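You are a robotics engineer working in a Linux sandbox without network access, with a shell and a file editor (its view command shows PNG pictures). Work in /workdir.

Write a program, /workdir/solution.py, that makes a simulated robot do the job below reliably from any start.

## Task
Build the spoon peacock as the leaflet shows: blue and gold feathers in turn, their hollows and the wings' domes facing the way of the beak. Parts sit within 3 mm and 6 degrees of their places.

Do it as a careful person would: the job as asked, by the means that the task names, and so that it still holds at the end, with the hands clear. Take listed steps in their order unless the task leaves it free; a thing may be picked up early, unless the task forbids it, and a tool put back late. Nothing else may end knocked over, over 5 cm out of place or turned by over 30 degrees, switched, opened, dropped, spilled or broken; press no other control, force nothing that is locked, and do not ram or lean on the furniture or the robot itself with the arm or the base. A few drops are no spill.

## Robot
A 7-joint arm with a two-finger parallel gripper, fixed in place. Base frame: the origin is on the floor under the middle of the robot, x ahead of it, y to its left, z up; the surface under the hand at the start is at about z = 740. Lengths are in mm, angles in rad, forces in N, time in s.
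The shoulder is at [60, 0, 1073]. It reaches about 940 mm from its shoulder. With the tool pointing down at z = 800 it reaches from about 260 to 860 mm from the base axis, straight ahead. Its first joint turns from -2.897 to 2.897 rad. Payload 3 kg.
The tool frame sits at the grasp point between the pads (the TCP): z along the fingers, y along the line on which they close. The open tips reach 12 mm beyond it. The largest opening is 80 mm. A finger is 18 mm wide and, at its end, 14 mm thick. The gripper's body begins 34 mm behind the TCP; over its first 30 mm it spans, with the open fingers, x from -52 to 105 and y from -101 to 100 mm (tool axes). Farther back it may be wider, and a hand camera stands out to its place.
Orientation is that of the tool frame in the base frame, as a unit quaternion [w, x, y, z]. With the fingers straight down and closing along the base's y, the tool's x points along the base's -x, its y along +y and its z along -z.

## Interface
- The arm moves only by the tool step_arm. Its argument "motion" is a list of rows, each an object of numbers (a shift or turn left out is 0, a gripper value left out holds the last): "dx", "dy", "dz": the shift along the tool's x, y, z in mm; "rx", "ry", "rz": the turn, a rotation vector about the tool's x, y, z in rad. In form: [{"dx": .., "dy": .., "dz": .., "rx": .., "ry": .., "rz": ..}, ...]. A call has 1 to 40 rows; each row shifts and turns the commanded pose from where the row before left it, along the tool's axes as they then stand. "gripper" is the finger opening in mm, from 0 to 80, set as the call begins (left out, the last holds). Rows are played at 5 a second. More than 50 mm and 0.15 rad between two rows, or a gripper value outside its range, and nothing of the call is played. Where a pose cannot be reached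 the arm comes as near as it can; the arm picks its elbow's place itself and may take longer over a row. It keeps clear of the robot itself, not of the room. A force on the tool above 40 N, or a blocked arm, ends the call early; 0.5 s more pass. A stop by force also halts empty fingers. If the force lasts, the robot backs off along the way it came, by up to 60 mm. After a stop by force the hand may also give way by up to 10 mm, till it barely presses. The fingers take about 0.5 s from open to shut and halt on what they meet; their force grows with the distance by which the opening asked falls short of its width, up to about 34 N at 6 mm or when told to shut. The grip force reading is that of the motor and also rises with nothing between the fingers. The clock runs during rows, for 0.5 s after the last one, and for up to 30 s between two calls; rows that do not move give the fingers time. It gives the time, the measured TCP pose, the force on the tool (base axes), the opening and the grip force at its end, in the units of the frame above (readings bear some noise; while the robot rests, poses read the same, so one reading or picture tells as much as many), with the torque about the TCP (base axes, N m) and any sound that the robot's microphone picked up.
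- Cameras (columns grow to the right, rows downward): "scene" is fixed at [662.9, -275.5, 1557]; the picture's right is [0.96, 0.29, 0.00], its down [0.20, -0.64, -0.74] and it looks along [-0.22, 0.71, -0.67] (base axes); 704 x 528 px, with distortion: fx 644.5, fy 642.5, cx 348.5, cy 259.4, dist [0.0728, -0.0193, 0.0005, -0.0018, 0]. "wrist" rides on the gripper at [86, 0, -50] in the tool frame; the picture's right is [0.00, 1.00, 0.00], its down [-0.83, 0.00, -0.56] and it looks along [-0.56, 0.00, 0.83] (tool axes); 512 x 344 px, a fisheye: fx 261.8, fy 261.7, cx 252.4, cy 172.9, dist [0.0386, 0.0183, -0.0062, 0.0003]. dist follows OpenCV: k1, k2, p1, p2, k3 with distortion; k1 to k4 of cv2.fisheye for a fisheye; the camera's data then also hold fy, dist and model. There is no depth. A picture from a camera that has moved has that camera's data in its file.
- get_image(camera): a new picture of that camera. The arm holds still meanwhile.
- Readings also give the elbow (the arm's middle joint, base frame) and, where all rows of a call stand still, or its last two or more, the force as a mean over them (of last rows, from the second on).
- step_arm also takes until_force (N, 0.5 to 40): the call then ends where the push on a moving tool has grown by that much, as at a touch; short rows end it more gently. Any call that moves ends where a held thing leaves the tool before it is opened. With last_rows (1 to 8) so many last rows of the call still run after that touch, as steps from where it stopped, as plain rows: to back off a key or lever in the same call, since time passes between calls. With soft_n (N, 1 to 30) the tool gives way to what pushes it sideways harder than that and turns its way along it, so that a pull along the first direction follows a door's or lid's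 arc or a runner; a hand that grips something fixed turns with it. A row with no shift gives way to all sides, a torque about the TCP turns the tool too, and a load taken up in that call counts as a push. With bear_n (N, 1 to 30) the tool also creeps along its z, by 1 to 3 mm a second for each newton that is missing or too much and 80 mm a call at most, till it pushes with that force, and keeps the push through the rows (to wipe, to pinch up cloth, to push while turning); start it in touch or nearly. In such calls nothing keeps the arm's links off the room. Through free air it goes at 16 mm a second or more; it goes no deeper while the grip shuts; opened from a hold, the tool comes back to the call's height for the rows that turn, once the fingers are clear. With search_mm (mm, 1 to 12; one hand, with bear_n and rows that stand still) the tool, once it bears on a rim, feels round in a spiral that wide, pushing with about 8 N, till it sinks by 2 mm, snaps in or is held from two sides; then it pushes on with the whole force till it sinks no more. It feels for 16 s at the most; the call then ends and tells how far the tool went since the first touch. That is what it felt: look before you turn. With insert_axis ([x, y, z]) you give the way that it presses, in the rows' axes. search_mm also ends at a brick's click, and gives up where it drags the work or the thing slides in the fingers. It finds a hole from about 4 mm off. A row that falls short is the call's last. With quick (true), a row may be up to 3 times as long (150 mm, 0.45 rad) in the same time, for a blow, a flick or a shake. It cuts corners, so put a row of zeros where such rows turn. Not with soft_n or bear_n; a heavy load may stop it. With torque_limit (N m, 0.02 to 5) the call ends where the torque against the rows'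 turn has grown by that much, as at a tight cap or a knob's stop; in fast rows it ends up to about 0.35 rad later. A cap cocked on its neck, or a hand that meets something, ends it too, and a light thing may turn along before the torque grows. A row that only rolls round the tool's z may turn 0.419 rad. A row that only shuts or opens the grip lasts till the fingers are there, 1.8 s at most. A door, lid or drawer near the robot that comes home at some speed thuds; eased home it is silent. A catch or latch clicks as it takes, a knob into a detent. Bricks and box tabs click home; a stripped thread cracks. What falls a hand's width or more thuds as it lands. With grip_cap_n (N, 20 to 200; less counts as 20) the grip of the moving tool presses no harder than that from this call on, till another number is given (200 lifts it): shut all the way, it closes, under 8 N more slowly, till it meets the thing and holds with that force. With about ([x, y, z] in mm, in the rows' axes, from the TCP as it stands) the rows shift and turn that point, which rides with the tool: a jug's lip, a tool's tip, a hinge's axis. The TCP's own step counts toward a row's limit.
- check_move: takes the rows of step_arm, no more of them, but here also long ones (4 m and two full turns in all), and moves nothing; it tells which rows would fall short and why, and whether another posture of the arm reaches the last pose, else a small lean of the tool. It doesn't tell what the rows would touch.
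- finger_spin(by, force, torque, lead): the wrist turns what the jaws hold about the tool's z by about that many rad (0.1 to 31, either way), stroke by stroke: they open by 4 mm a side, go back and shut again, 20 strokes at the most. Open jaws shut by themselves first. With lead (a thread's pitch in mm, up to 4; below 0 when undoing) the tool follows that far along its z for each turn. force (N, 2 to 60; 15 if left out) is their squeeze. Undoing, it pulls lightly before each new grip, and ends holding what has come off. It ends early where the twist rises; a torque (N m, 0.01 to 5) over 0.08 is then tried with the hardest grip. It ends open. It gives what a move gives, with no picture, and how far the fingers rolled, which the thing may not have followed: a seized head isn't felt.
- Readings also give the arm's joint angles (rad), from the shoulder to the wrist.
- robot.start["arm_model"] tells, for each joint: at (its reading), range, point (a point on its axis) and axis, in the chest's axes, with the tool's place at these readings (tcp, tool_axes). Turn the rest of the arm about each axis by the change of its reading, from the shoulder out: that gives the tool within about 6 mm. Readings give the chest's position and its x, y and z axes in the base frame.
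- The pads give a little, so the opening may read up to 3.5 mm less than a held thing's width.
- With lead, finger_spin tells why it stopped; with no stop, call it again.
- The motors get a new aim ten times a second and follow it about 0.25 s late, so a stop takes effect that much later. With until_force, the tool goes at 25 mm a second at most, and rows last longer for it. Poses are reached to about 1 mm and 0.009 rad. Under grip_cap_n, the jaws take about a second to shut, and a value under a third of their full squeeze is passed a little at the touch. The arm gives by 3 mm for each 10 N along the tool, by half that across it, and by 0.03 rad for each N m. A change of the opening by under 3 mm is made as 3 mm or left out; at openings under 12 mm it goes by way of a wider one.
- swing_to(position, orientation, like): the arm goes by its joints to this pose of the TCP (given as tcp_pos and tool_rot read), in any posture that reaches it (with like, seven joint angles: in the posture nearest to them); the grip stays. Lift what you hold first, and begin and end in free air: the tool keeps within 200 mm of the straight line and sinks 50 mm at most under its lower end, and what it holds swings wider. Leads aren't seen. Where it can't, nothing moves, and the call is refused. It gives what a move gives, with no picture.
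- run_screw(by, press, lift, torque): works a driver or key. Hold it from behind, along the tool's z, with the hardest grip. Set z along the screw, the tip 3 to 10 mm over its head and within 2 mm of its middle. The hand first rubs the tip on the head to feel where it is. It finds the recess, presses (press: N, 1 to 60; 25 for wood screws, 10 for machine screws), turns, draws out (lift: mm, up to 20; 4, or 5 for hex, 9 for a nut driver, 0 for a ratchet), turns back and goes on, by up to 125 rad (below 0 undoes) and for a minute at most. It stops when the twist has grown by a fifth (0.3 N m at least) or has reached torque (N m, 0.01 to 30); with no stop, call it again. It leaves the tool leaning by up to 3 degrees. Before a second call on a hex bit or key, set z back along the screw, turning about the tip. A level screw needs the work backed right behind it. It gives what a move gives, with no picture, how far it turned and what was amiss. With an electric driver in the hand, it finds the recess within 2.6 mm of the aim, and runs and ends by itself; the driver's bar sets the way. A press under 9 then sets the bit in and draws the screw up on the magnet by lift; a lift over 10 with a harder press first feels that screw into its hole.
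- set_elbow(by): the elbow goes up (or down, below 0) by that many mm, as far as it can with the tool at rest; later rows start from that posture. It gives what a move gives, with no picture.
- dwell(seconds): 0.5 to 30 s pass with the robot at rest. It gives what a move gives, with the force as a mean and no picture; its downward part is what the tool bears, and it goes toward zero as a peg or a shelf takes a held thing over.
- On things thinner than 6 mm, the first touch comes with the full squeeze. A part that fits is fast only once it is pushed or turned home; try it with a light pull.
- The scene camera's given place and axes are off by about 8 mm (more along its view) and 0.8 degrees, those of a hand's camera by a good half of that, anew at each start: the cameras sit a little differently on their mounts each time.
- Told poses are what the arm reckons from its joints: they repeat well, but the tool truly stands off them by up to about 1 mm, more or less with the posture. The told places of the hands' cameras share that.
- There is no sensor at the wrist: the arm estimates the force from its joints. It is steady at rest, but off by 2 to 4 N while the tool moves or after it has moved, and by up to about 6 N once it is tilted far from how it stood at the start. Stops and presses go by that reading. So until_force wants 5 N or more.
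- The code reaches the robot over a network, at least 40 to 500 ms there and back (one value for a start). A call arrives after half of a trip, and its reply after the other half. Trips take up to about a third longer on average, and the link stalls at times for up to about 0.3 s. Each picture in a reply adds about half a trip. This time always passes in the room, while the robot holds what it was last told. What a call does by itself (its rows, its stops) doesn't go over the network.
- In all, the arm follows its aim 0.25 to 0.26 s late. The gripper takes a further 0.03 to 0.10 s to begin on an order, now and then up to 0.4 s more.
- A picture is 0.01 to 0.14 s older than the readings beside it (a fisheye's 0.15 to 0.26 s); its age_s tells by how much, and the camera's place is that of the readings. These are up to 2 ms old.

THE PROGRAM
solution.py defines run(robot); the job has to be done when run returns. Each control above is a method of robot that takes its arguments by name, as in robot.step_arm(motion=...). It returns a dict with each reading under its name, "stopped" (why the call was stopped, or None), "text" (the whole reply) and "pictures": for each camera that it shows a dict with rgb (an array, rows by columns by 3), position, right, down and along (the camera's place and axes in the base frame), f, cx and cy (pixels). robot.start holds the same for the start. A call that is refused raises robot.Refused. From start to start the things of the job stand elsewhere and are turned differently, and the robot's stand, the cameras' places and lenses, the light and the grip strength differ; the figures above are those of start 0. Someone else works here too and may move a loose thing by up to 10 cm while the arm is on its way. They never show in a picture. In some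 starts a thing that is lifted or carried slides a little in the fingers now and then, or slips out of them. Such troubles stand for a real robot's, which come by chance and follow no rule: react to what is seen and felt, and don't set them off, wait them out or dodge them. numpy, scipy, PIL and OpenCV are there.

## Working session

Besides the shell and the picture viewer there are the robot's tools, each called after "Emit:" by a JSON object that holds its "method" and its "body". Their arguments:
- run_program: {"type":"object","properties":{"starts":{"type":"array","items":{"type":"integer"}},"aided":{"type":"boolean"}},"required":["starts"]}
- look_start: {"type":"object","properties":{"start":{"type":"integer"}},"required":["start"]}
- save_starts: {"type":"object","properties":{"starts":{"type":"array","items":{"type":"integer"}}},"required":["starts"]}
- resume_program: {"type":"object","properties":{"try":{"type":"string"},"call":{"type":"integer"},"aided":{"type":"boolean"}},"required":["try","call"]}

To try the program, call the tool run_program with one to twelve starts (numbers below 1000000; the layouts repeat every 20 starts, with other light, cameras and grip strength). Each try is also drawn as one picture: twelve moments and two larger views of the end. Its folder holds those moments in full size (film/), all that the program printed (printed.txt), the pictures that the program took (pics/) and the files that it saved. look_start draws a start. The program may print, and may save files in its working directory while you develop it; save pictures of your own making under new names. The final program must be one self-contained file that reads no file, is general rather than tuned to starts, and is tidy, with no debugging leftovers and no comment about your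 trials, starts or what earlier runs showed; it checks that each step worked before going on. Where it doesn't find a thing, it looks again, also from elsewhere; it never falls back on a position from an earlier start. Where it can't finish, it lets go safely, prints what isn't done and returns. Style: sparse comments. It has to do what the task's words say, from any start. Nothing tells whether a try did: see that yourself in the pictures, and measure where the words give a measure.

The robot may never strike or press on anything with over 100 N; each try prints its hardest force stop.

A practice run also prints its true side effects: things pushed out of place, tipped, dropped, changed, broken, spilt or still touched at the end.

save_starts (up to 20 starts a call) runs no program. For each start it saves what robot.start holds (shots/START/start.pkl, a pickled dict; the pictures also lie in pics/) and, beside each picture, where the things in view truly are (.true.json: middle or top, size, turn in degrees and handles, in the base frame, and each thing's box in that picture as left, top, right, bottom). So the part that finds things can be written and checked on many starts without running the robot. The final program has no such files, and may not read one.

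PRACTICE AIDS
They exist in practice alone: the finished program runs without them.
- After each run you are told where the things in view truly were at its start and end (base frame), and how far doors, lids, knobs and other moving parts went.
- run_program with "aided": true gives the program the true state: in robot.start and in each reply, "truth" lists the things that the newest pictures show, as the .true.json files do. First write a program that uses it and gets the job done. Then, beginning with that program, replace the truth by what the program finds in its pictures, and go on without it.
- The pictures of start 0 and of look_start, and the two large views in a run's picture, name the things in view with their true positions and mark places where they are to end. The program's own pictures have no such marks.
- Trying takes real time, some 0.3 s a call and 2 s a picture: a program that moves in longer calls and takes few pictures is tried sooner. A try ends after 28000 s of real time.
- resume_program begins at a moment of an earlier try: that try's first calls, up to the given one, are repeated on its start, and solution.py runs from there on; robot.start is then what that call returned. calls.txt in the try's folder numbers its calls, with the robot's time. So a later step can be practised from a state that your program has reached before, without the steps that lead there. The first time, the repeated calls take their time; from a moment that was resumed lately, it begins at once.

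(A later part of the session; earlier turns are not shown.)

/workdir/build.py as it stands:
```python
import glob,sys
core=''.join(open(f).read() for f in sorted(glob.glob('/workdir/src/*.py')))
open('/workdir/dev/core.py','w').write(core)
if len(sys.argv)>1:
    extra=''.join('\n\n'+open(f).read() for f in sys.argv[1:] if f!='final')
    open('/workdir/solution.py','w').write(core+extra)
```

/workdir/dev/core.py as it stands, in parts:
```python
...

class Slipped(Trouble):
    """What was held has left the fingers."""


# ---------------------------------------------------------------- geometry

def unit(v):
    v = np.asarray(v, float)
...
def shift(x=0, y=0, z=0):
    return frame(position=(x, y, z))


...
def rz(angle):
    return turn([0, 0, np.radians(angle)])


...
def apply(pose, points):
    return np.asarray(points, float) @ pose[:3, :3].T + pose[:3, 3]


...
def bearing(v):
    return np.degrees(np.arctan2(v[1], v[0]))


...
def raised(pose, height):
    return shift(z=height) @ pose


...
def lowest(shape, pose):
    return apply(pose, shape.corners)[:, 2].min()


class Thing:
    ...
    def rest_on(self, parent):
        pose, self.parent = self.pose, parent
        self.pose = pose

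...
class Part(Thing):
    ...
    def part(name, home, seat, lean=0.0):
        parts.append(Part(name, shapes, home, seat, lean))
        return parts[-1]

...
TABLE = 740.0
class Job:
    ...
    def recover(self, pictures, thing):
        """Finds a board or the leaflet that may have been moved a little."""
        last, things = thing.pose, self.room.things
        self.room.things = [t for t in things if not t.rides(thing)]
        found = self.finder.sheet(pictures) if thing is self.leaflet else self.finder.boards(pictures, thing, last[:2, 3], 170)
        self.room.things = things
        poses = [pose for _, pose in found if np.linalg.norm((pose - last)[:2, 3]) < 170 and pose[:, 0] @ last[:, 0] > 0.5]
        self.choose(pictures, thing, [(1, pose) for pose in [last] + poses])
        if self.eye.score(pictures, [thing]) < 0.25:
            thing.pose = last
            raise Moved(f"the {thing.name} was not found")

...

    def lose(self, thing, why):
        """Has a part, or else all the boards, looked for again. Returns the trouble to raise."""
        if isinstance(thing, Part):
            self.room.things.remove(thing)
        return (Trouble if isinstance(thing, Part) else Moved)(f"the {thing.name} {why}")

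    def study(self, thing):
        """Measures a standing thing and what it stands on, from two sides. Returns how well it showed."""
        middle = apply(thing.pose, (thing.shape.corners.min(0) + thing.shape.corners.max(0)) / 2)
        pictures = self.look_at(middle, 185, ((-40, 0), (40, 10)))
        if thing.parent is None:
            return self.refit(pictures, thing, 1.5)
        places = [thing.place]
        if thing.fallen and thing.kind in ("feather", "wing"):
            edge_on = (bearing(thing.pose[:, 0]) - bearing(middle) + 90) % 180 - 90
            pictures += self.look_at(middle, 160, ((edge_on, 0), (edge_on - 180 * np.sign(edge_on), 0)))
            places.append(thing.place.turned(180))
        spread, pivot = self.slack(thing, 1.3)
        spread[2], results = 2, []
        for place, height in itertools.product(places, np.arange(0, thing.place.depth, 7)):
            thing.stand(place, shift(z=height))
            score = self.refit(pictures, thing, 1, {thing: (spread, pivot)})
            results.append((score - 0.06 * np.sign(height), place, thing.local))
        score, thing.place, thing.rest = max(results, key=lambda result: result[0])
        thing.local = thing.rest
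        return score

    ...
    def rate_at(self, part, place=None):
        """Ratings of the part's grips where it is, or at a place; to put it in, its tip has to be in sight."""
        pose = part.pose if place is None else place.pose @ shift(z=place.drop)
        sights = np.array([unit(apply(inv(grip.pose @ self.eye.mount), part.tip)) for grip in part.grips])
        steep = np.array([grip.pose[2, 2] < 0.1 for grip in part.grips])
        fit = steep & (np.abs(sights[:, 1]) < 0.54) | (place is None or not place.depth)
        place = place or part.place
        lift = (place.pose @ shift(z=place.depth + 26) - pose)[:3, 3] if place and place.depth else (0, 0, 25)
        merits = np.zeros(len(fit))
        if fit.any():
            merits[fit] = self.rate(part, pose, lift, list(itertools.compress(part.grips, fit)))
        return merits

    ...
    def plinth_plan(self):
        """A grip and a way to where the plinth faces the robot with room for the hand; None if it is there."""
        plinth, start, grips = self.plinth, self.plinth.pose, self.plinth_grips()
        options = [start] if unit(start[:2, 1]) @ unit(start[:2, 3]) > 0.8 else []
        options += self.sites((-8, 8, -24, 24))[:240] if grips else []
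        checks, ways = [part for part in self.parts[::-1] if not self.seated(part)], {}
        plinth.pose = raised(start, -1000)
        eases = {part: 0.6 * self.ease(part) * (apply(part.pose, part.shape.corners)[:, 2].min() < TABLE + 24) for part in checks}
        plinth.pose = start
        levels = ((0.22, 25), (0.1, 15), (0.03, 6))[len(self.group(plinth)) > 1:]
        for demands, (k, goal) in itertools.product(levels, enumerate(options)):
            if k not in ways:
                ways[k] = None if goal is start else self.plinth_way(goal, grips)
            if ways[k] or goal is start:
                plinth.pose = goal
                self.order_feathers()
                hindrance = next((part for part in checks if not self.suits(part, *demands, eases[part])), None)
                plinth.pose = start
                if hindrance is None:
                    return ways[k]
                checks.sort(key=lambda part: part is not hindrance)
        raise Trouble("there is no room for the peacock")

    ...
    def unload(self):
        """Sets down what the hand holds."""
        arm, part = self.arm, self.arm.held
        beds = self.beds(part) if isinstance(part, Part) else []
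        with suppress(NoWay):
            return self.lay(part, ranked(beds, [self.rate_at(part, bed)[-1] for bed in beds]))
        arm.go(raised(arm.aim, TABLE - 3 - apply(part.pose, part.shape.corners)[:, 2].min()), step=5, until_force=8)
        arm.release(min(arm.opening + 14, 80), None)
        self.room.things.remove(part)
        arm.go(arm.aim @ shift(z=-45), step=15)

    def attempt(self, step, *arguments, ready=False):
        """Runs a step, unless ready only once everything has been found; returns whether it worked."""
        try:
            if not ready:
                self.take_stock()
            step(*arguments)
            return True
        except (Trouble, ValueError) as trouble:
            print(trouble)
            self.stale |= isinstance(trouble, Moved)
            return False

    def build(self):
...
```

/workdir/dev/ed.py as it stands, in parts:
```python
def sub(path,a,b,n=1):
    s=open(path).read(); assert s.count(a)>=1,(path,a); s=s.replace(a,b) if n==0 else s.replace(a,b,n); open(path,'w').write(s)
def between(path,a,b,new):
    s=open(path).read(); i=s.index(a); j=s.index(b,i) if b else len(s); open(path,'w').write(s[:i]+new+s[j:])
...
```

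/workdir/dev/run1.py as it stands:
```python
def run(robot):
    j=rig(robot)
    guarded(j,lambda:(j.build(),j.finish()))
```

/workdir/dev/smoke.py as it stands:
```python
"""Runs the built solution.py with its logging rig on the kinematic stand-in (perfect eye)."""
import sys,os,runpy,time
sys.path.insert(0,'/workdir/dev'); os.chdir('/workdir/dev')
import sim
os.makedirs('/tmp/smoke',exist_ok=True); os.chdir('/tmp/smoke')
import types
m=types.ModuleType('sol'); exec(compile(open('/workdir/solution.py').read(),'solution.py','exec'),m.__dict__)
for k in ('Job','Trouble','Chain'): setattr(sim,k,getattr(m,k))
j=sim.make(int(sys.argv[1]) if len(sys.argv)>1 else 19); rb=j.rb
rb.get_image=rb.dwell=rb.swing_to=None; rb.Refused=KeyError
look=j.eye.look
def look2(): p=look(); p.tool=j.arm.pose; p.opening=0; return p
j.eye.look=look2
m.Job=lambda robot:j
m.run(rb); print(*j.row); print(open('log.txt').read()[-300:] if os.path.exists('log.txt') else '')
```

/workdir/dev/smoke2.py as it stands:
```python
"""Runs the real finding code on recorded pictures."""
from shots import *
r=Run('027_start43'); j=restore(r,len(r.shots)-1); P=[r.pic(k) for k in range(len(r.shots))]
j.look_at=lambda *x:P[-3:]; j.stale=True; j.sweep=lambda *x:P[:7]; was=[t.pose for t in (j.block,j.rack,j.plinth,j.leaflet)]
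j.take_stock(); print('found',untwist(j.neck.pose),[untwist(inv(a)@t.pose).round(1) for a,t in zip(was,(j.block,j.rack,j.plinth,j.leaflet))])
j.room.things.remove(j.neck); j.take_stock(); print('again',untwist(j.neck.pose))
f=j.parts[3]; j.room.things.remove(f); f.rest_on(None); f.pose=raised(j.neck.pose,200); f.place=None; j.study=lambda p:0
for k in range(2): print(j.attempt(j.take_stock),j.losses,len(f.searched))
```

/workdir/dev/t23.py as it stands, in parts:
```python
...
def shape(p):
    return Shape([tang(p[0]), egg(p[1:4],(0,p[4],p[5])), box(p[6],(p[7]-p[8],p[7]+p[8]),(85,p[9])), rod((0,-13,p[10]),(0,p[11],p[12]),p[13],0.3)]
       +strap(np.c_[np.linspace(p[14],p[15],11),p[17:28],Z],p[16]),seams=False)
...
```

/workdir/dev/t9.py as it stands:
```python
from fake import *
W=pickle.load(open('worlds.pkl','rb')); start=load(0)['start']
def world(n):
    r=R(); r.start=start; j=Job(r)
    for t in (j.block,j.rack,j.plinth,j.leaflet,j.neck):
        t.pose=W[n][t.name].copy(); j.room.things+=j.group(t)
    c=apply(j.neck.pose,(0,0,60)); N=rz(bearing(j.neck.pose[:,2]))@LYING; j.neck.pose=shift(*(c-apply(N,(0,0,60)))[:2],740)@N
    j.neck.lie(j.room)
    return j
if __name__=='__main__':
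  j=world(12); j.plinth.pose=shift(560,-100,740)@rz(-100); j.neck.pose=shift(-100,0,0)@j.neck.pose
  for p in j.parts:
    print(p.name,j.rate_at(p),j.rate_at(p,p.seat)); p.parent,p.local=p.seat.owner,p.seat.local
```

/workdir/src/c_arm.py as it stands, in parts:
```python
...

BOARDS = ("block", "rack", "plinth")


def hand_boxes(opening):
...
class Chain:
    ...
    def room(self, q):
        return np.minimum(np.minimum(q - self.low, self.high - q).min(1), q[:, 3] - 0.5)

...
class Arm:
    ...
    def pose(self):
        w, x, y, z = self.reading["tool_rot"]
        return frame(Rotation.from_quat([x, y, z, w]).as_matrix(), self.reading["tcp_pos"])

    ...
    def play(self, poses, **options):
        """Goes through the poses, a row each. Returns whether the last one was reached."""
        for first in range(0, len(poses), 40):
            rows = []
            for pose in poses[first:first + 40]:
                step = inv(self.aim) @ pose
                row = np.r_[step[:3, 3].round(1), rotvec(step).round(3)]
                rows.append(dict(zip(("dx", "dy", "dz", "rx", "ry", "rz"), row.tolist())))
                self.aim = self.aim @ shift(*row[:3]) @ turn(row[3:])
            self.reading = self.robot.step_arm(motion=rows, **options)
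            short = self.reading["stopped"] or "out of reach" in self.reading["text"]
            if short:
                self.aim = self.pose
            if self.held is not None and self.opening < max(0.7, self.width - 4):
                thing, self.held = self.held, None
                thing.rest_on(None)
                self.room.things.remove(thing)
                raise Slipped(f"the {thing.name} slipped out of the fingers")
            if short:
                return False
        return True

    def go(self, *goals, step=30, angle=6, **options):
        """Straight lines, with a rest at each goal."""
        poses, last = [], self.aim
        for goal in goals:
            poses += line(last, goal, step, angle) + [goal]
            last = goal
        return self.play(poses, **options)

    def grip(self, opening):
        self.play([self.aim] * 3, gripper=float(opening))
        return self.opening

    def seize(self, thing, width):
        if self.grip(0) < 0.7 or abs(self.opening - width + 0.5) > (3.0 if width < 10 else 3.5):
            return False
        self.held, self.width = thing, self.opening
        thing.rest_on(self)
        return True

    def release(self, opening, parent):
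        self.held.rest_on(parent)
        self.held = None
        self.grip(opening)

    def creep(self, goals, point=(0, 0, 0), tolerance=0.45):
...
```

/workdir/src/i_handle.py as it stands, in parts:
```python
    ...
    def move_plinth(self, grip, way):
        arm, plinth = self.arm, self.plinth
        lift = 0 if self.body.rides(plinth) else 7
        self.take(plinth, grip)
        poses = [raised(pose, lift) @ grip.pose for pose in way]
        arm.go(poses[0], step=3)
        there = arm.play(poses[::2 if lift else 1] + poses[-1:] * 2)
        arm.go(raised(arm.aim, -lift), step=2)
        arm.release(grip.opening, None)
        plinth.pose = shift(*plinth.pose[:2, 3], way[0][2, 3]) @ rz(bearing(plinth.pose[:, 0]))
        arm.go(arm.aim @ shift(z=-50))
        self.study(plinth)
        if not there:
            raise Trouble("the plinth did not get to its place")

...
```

```bash
cd /workdir; sed -n 268,300p runs/030_start110/log.txt | cut -c1-210 | grep -v "creep"; echo;  sed -n 328,360p runs/030_start110/log.txt | cut -c1-210 | grep -v "creep"; echo; sed -n 205,236p runs/030_start105/log.txt | cut -c1-210 | grep -v creep
```

```text
 770.4 c388     study 0.56
 770.4 c388    [ 0.1 -0.2  1.5  3.2  3.9  1.2] truth [ 47.   -9.1 140.7] off [ 0.2 -0.1 -1.1] tilt 50 vs 48.9
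 770.4 c388 plan wing 
 770.4 c388    grip 4 to rack [-50. -40.   4.   0.   0. 180.]
 770.4 c388 take wing 
 778.7 c391    fit [130] block 0.80 [-0.1  1.   0.1  0.   0.   0. ] wing 0.56 [ 0.  -0.  -0.   0.3 -0.4 -1.1]
 781.5 c393    fit [130, 131] block 0.80 [-0.1 -0.2  0.1  0.   0.1 -0. ] wing 0.55 [ 0.1 -0.  -0.   0.3 -0.7 -1.1]
 788.3 c396    open 8.0 err [-0.5  0.   0.2 -0.  -0.2  0. ] q [ 1.   0.1 -0.3  2.9  0.2  0.2  1.2] F [-0.8 -0.2  1.7]
 790.7 c398    fit [132] block 0.80 [ 0.   0.3 -0.1 -0.   0.  -0. ]
 790.7 c398 insert wing  
 807.1 c401    fit [133] rack 0.88 [-0.4  0.3 -0.   0.   0.  -0.1]
 807.1 c401     fit_held 1.93
 809.8 c403    fit [133, 134] rack 0.86 [ 0.  -0.2  0.1  0.   0.   0. ]
 814.6 c407    ! stopped in row 7: the force on the tool changed by as much as was asked; the commanded pose now lies on the row's line, as far along as the tool got [] F [-0.2, 0.6, 3.2] open 7.8
 817.0 c408    fit [135] rack 0.86 [-0.  -0.  -0.1 -0.   0.  -0. ]
 817.0 c408      at [ 0.6 -0.7 15.9 -0.1  0.1 -0.2] F [ 0.6 -0.2  3.2]
 817.0 c408 withdraw wing 
 819.5 c409 TROUBLE Trouble the wing did not go in ['advance', 'insert'] [168.3 641.8 846.3]
 819.5 c409 inspect wing
 829.0 c415     fit_held 2.53
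 829.0 c415    fit ['c'] wing 0.52 [-0.  0.  0.  0.  0. -0.]
 829.0 c415    truth [-61.6 213.3 252.5] off [-0.6 -0.5 -0.4] tilt 3 vs 2.6 open 7.8 vs grip [-0.2  0.1  0.4 -2.3 -0.5  0.2]
 829.0 c415 plan wing 
 829.0 c415    grip 5 to rack [-50. -40.   4.   0.   0. 180.]
 829.0 c415 insert wing  
 835.5 c417    fit [139] rack 0.86 [ 0.5  0.  -0.   0.   0.  -0. ]
 837.9 c419    fit [139, 140] rack 0.88 [-0.2  0.  -0.   0.   0.   0. ]
 847.7 c426    fit [141] rack 0.84 [-0.3 -0.1 -0.   0.  -0.   0. ]
 847.7 c426      at [-0.1 -0.3  9.5 -0.2  0.1 -0.1] F [0.3 1.3 0.9]
 853.2 c429    [0. 0. 0. 0. 0. 0.] q [ 1.5  0.6 -0.   1.8 -0.   0.7 -0.8] F [-0.8  0.7 -1.5]

 939.9 c469    fit [153] neck 0.61 [-0.1 -0.   0.3 -0.2 -0.  -0.2]
 942.1 c471    fit [153, 154] neck 0.58 [ 0.1 -0.1  0.1 -0.  -0.1 -0.2]
 948.6 c474    open 5.8 err [-0.2  0.  -0.1  0.   0.1  0. ] q [ 0.5  0.8 -0.3  1.9  2.   0.7  0.9] F [-0.8  2.1  2.8]
 950.4 c475 inspect neck
 962.7 c481     fit_held 2.42
 962.7 c481    fit ['c'] neck 0.67 [ 4.7 -0.1  0.6 -0.1 -2.7  0. ]
 962.7 c481    truth [-53.8 227.7 259.3] off [ 0.1 -0.4 -0.7] tilt 8 vs 7.6 open 5.8 vs grip [-0.  -0.4  0.3 -1.4 -3.7 -0.5]
 962.7 c481 plan neck 
 962.7 c481    grip 25 to rack [-50. -40.   4.   0.   0. 180.]
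 962.7 c481 insert neck  
 969.5 c483    fit [158] rack 0.86 [-0.1 -0.2 -0.1  0.   0.   0. ]
 969.5 c483     fit_held 0.41
 972.4 c485    fit [158, 159] rack 0.84 [ 0.   0.   0.1  0.   0.  -0. ]
 980.8 c492    ! stopped in row 7: the force on the tool changed by as much as was asked; the commanded pose now lies on the row's line, as far along as the tool got [] F [0.2, -0.1, -0.1] open 5.8
 983.2 c493    fit [160] rack 0.83 [-0.  -0.3 -0.1 -0.  -0.  -0.1]
 983.2 c493      at [ 0.4 -1.2 16.7 -0.2 -0.2  0.2] F [-0.2 -0.1 -0.1]
 983.2 c493 withdraw neck 
 985.9 c494 TROUBLE Trouble the neck did not go in ['advance', 'insert'] [174.8 632.8 888.5]
 985.9 c494 inspect neck
 997.0 c500     fit_held 0.54
 997.0 c500    fit ['c'] neck 0.61 [ 0.  0.  0.  0. -0.  0.]
 997.0 c500    truth [-50.6 217.9 259.4] off [-1.4 -0.6 -0.6] tilt 8 vs 7.7 open 5.8 vs grip [-0.4  0.3  1.  -1.2 -3.6 -0.6]
 997.0 c500 plan neck 
 997.0 c500    grip 25 to rack [-50. -40.   4.   0.   0. 180.]
 997.0 c500 insert neck  
1004.2 c502    fit [164] rack 0.84 [-0. -0.  0. -0. -0. -0.]
1006.7 c504    fit [164, 165] rack 0.86 [-0.1  0.1 -0.1 -0.  -0.   0. ]
1012.9 c508    fit [166] rack 0.83 [ 0.1 -0.  -0.1 -0.   0.  -0. ]
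1012.9 c508      at [ 0.2  0.3  9.6  0.1 -0.  -0.1] F [0.4 0.7 1.4]
1015.0 c510    fit [167] rack 0.80 [ 0.1  0.   0.2 -0.   0.  -0. ]

 486.6 c297    [-0.1  0.3  0.8 -0.1 -0.1 -0. ] truth [-12.2 -16.4  45.9] off [-0.1 -0.7  0.1] tilt 0 vs 0.2
 486.6 c297 plan tube 
 486.6 c297    grip 1 to plinth [ 12. -16.  28.   0.   0.   0.]
 486.6 c297 take tube 
 491.0 c299    fit [103] block 0.79 [ 0.2 -0.   0.1 -0.  -0.   0.1] tube 0.65 [ 0.   0.1  0.1  0.1 -0.1  0. ]
 493.7 c301    fit [103, 104] block 0.77 [-0.2 -0.1  0.1 -0.  -0.  -0. ] tube 0.68 [ 0.1  0.2  0.1  0.3 -0.2  0. ]
 499.0 c304    open 11.1 err [-0.2  0.   0.1  0.  -0.1 -0. ] q [-0.5  0.8 -0.4  1.7  0.7  0.7 -1.6] F [ 1.6  1.5 -1. ]
 500.6 c306    fit [105] block 0.81 [ 0.3 -0.1  0.  -0.  -0.  -0.1]
 500.6 c306 insert tube  
 506.6 c308    fit [106] plinth 0.57 [-0.1  1.   0.3 -0.1 -0.  -0.4]
 506.6 c308     fit_held 0.36
 508.5 c310    fit [106, 107] plinth 0.57 [ 0.1  0.   0.2 -0.1 -0.   0.2]
 514.1 c316    ! stopped in row 5: the force on the tool changed by as much as was asked; the commanded pose now lies on the row's line, as far along as the tool got [] F [-0.1, -0.2, -1.1] open 11.1
 515.6 c317    fit [108] plinth 0.56 [-0.3  0.1  0.1 -0.1  0.   0.2]
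 515.6 c317      at [ 0.2 -0.5 52.1  0.3  0.  -0.2] F [ 0.2 -0.  -1.1]
 515.6 c317 withdraw tube 
 517.6 c318 TROUBLE Trouble the tube did not go in ['advance', 'insert'] [ 567.2 -138.6  878.7]
 517.6 c318 inspect tube
 525.3 c324     fit_held 0.09
 525.3 c324    truth [-49.6 168.4 223. ] off [ 0.8  0.3 -1.2] tilt 12 vs 9.9 open 11.1 vs grip [-0.3  0.7  0.2  1.3 -0.1 -0.2]
 525.3 c324 plan tube 
 525.3 c324    grip 20 to plinth [ 12. -16.  28.   0.   0.   0.]
 525.3 c324 insert tube  
 530.4 c326    fit [112] plinth 0.59 [-0.  -2.2  0.2  0.   0.  -0.1]
 532.2 c328    fit [112, 113] plinth 0.58 [-0.1 -0.   0.1  0.   0.   0.1]
 538.7 c334    fit [114] plinth 0.57 [ 0.4  0.1 -0.2  0.1 -0.  -0.1]
 538.7 c334      at [-0.1  1.  47.1 -0.2  0.1  0. ] F [-1.4  2.7  0.5]
 540.5 c336    fit [115] plinth 0.55 [-0.2 -0.5 -0.1  0.1  0.   0. ]
 540.5 c336      at [ 0.   1.1 35.2 -0.5  0.1  0.1] F [ 0.  -0.6 -0.8]
```

```bash
cd /workdir; cp -r src src_030; PYTHONPATH=dev python - <<'E'
from ed import *
sub(A,'''class Slipped(Trouble):
    """What was held has left the fingers."""
''','''class Slipped(Trouble):
    """What was held has turned in the fingers, or left them."""

    def __init__(self, thing, how):
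        super().__init__(f"the {thing.name} {how}")
        self.thing = thing
''')
sub(C,'''BOARDS = ("block", "rack", "plinth")
''','''BOARDS = ("block", "rack", "plinth")
SHUT = 0.3
''')
sub(C,'''            if self.held is not None and self.opening < max(0.7, self.width - 4):
                thing, self.held = self.held, None
                thing.rest_on(None)
                self.room.things.remove(thing)
                raise Slipped(f"the {thing.name} slipped out of the fingers")
''','''            if self.held is not None and self.opening < max(SHUT, self.width - 4):
                thing, self.width = self.held, self.opening
                if self.opening >= SHUT:
                    raise Slipped(thing, "has turned in the fingers")
                self.held = None
                thing.rest_on(None)
                raise Slipped(thing, "slipped out of the fingers")
''')
sub(C,"if self.grip(0) < 0.7 or","if self.grip(0) < SHUT or")
sub(C,'''        self.held.rest_on(parent)
        self.held = None
        self.grip(opening)
''','''        if self.held is not None:
            self.held.rest_on(parent)
        self.held = None
        self.grip(opening)
''')
sub(G,'''        poses = [pose for _, pose in found if np.linalg.norm((pose - last)[:2, 3]) < 170 and pose[:, 0] @ last[:, 0] > 0.5]
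''','''        aligned = -0.3 if thing is self.plinth else 0.5  # The plinth can swing round in the fingers.
        poses = [pose for _, pose in found if np.linalg.norm((pose - last)[:2, 3]) < 170 and pose[:, 0] @ last[:, 0] > aligned]
''')
sub(H,'''        steep = np.array([grip.pose[2, 2] < 0.1 for grip in part.grips])
        fit = steep & (np.abs''','''        steady = np.array([grip.pose[2, 2] < 0.1 and grip.width > 4 for grip in part.grips])
        fit = steady & (np.abs''')
between(I,'''        arm.go(poses[0], step=3)
''','''        arm.go(arm.aim @ shift(z=-50))''','''        there, steps = False, poses[::2 if lift else 1] + poses[-1:] * 2
        with suppress(Slipped):
            arm.go(poses[0], step=3)
            there = all(arm.play(steps[k:k + 5]) for k in range(0, len(steps), 5))
        with suppress(Slipped):
            arm.go(raised(arm.aim, poses[0][2, 3] - lift - arm.aim[2, 3]), step=2, until_force=20)
        arm.release(grip.opening, None)
        plinth.pose = shift(*plinth.pose[:2, 3], way[0][2, 3]) @ rz(bearing(plinth.pose[:, 0]))
''')
E
cat dev/ed.py; grep -n "def move_plinth" -A22 src/i_handle.py; grep -n "Slipped\|things.remove" dev/sim.py dev/simdrop.py src/*.py | cut -c1-150
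```

```text
def sub(path,a,b,n=1):
    s=open(path).read(); assert s.count(a)>=1,(path,a); s=s.replace(a,b) if n==0 else s.replace(a,b,n); open(path,'w').write(s)
def between(path,a,b,new):
    s=open(path).read(); i=s.index(a); j=s.index(b,i) if b else len(s); open(path,'w').write(s[:i]+new+s[j:])
A,B,C,D,E,F,G,H,I=['/workdir/src/'+n+'.py' for n in 'a_geometry b_shapes c_arm d_eye e_survey f_parts g_job h_plan i_handle'.split()]
210:    def move_plinth(self, grip, way):
211-        arm, plinth = self.arm, self.plinth
212-        lift = 0 if self.body.rides(plinth) else 7
213-        self.take(plinth, grip)
214-        poses = [raised(pose, lift) @ grip.pose for pose in way]
215-        there, steps = False, poses[::2 if lift else 1] + poses[-1:] * 2
216-        with suppress(Slipped):
217-            arm.go(poses[0], step=3)
218-            there = all(arm.play(steps[k:k + 5]) for k in range(0, len(steps), 5))
219-        with suppress(Slipped):
220-            arm.go(raised(arm.aim, poses[0][2, 3] - lift - arm.aim[2, 3]), step=2, until_force=20)
221-        arm.release(grip.opening, None)
222-        plinth.pose = shift(*plinth.pose[:2, 3], way[0][2, 3]) @ rz(bearing(plinth.pose[:, 0]))
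223-        arm.go(arm.aim @ shift(z=-50))
224-        self.study(plinth)
225-        if not there:
226-            raise Trouble("the plinth did not get to its place")
227-
228-    # ------------------------------------------------------------ the steps
229-
230-    def park(self, part):
231-        """Lays a loose part aside if the tail would grow over it."""
232-        if self.access(part) < 0.3:
dev/simdrop.py:11:    a,b=part.pose[:2,3],part.seat.pose[:2,3]; j.room.things.remove(part); cloud=cKDTree(j.room.cloud()); part.rest_on(None)
src/a_geometry.py:30:class Slipped(Trouble):
src/c_arm.py:256:                    raise Slipped(thing, "has turned in the fingers")
src/c_arm.py:259:                raise Slipped(thing, "slipped out of the fingers")
src/g_job.py:148:            self.room.things.remove(thing)
src/g_job.py:183:                self.room.things.remove(part)
src/i_handle.py:75:        self.room.things.remove(part)
src/i_handle.py:88:        self.room.things.remove(part)
src/i_handle.py:216:        with suppress(Slipped):
src/i_handle.py:219:        with suppress(Slipped):
src/i_handle.py:245:            self.room.things.remove(part)
src/i_handle.py:290:        self.room.things.remove(part)
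```

```bash
cd /workdir; PYTHONPATH=dev python - <<'E'
from ed import *
between(G,'''    def lose(self, thing, why):''','''    def study(self, thing):''','''    def forget(self, thing):
        """Has a part, or else all the boards, looked for again."""
        if isinstance(thing, Part):
            self.room.things.remove(thing)
        else:
            self.stale = True

    def lose(self, thing, why):
        """Forgets where the thing is, and returns the trouble to raise."""
        self.forget(thing)
        return (Trouble if isinstance(thing, Part) else Moved)(f"the {thing.name} {why}")

''')
sub(I,'''        arm.go(raised(arm.aim, TABLE - 3 - apply(part.pose, part.shape.corners)[:, 2].min()), step=5, until_force=8)
        arm.release(min(arm.opening + 14, 80), None)
        self.room.things.remove(part)
''','''        arm.go(raised(arm.aim, TABLE - 3 - lowest(part.shape, part.pose)), step=5, until_force=8)
        arm.release(min(arm.opening + 14, 80), None)
        self.forget(part)
''')
sub(I,"self.room.things.remove(part)","self.forget(part)",0)
sub(I,'''        except (Trouble, ValueError) as trouble:
            print(trouble)
            self.stale |= isinstance(trouble, Moved)
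            return False
''','''        except Slipped as slip:
            print(slip)
            if self.arm.held:
                self.attempt(self.unload, ready=True)
            else:
                self.forget(slip.thing)
        except (Trouble, ValueError) as trouble:
            print(trouble)
            self.stale |= isinstance(trouble, Moved)
        return False
''')
sub(H,"(apply(part.pose, part.shape.corners)[:, 2].min() < TABLE + 24)","(lowest(part.shape, part.pose) < TABLE + 24)")
E
python build.py dev/dbg.py dev/run1.py; cat dev/all.sh; (timeout 250 python dev/smoke.py | tail -5) & (cd dev; timeout 250 python smoke2.py | tail -5); wait
```

```text
cd /workdir; python build.py; cd dev; export OMP_NUM_THREADS=1 OPENBLAS_NUM_THREADS=1
(timeout 560 python $1 0 2 4 6 8 10 12 14 16 18 >a.txt 2>&1 & timeout 560 python $1 1 3 5 7 9 11 13 15 17 19 > b.txt 2>&1; wait); cat a.txt b.txt
pl fa0 fe0 fe0 fe0 fe0 fe0 fe0 fe0 tu1 tu4 bo2 wi0 wi2 ne6>r ne1 cr0
. 0. 0. 0. 0.]
 754.6 c319    fit [168, 169, 170] plinth 0.90 [0. 0. 0. 0. 0. 0.] body 0.90 [0. 0. 0. 0. 0. 0.] neck 0.90 [0. 0. 0. 0. 0. 0.]
 754.6 c319    fit [168, 169, 170] plinth 0.90 [0. 0. 0. 0. 0. 0.] body 0.90 [0. 0. 0. 0. 0. 0.] neck 0.90 [0. 0. 0. 0. 0. 0.] crest 0.90 [0. 0. 0. 0. 0. 0.]

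again [731.38 348.02 743.93  83.74  60.13 -95.17]
the gold feather was not found
False 1 5
the gold feather was not found
False 2 11
```

```bash
cd /workdir; timeout 570 bash dev/all.sh sim.py 2>&1 | cut -c1-220 | tail -30
```

```text
0 seated 15 r569 mv45 t796 c334 p176 cpu23 gap 7.7 tube | pl fa0 fe0 fe0 fe0 fe0 fe0 fe0 fe0 tu1 tu1 bo0 wi0 wi2 ne5>T ne6>r ne0 cr0
2 seated 15 r588 mv20 t810 c337 p176 cpu30 gap 1.6 neck | pl ne6>T fa0 fe0 fe0 fe0 fe1 fe0 fe0 fe0 tu4 tu4 bo2 wi2 wi2 ne6>r ne1 cr3
4 seated 15 r689 mv0 t760 c320 p171 cpu19 gap 11.3 tube | pl fa0 fe0 fe0 fe0 fe0 fe0 fe0 fe0 tu4 tu4 bo0 wi2 wi2 ne6>r ne1 cr0
6 seated 15 r698 mv0 t753 c325 p171 cpu18 gap 11.2 tube | pl fa0 fe0 fe0 fe0 fe0 fe0 fe0 fe2 tu0 tu8 bo0 wi0 wi0 ne6>r ne1 cr0
8 seated 15 r734 mv20 t752 c322 p171 cpu34 gap 11.4 tube | pl fa0 fe0 fe0 fe0 fe0 fe0 fe1 fe0 tu4 tu4 bo0 wi0 wi0 ne6>r ne1 cr0
10 seated 15 r550 mv57 t822 c343 p180 cpu41 gap 11.3 tube | pl fa0 fe0 fe0 fe0 fe0 fe0 fe0 fe0 tu6 tu8 bo2 wi1 wi4>r wi0 ne6>r ne1 cr4
12 seated 15 r479 mv85 t814 c341 p176 cpu39 gap 5.5 neck | pl ne11>T fa0 fe0 fe0 fe0 fe0 fe1 fe0 fe0 tu0 tu0 bo2 wi2 wi0 ne6>r ne3 cr0
14 seated 15 r573 mv40 t825 c344 p176 cpu30 gap 2.7 blue feather | pl fa0 fe0 fe0 fe0 fe0 fe0 fe0 fe0 tu1 tu4 bo2 wi0 wi0 ne8>T ne6>r ne3 cr0
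16 seated 15 r683 mv60 t875 c357 p185 cpu31 gap 3.6 blue feather | pl fa3 fe0 fe0 fe0 fe1 fe0 fe0>b fe3 fe0 tu4 tu4 bo0 wi0 wi2 ne7>T ne6>b ne0 cr0
18 seated 15 r599 mv102 t822 c342 p180 cpu28 gap 11.4 tube | pl fa0 fe0 fe0 fe0 fe0 fe0 fe0 fe0 tu4 tu4 bo2 wi4>r wi0 wi2 ne6>r ne1 cr0
1 seated 15 r579 mv0 t807 c338 p176 cpu21 gap 10.8 neck | pl fa0 fe4 fe4 fe0 fe0 fe0 fe0 fe0 tu4 tu4 bo0 wi0 wi0 ne10>T ne6>r ne0 cr0
3 seated 15 r628 mv0 t809 c338 p176 cpu22 gap 6.8 neck | pl ne7>T fa0 fe0 fe0 fe0 fe2 fe0 fe0 fe0 tu1 tu4 bo2 wi0 wi2 ne6>r ne1 cr0
5 seated 15 r598 mv0 t823 c339 p176 cpu25 gap 8.0 tube | pl fa0 fe0 fe4 fe0 fe0 fe0 fe4 fe0 tu1 tu1 bo2 wi0 wi0 ne9>T ne6>r ne1 cr0
7 seated 15 r667 mv40 t788 c321 p171 cpu40 gap 6.6 body | pl fa4 fe0 fe0 fe0 fe0 fe0 fe0 fe0 tu1 tu8 bo0 wi0 wi0 ne6>r ne1 cr0
9 seated 15 r634 mv0 t767 c310 p169 cpu37 gap 8.0 tube | fa0 fe2 fe2 fe5 fe0 fe0 fe2 fe4 tu0 tu1 bo0 wi0 wi0 ne6>r ne0 cr0
11 seated 15 r596 mv0 t758 c320 p171 cpu20 gap 8.0 tube | pl fa0 fe0 fe0 fe0 fe0 fe0 fe0 fe0 tu1 tu1 bo2 wi0 wi0 ne6>r ne1 cr0
13 seated 15 r549 mv45 t829 c340 p176 cpu27 gap 8.1 tube | pl fa0 fe0 fe0 fe0 fe0 fe0 fe1 fe0 tu1 tu1 bo2 wi0 wi0 ne8>T ne6>b ne4 cr0
15 seated 15 r583 mv28 t867 c354 p181 cpu30 gap 3.3 neck | pl ne5>T fa1 fe0 fe0 fe0 fe0 fe0 fe0 fe0 tu0 tu1 bo0 wi0 wi0 ne11>T ne6>r ne1 cr0
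17 seated 15 r692 mv0 t843 c354 p181 cpu30 gap 11.3 neck | pl ne9>T fa0 fe0 fe0 fe0 fe0 fe0 fe0 fe0 tu4 tu4 bo0 wi2 wi0 ne8>T ne6>r ne1 cr0
19 seated 15 r646 mv28 t757 c320 p171 cpu22 gap 8.1 tube | pl fa0 fe0 fe0 fe0 fe0 fe0 fe0 fe0 tu1 tu4 bo2 wi0 wi2 ne6>r ne1 cr0
```

```bash
cd /workdir; python build.py dev/dbg.py dev/run1.py; tail -3 solution.py
```

```text
def run(robot):
    j=rig(robot)
    guarded(j,lambda:(j.build(),j.finish()))
```

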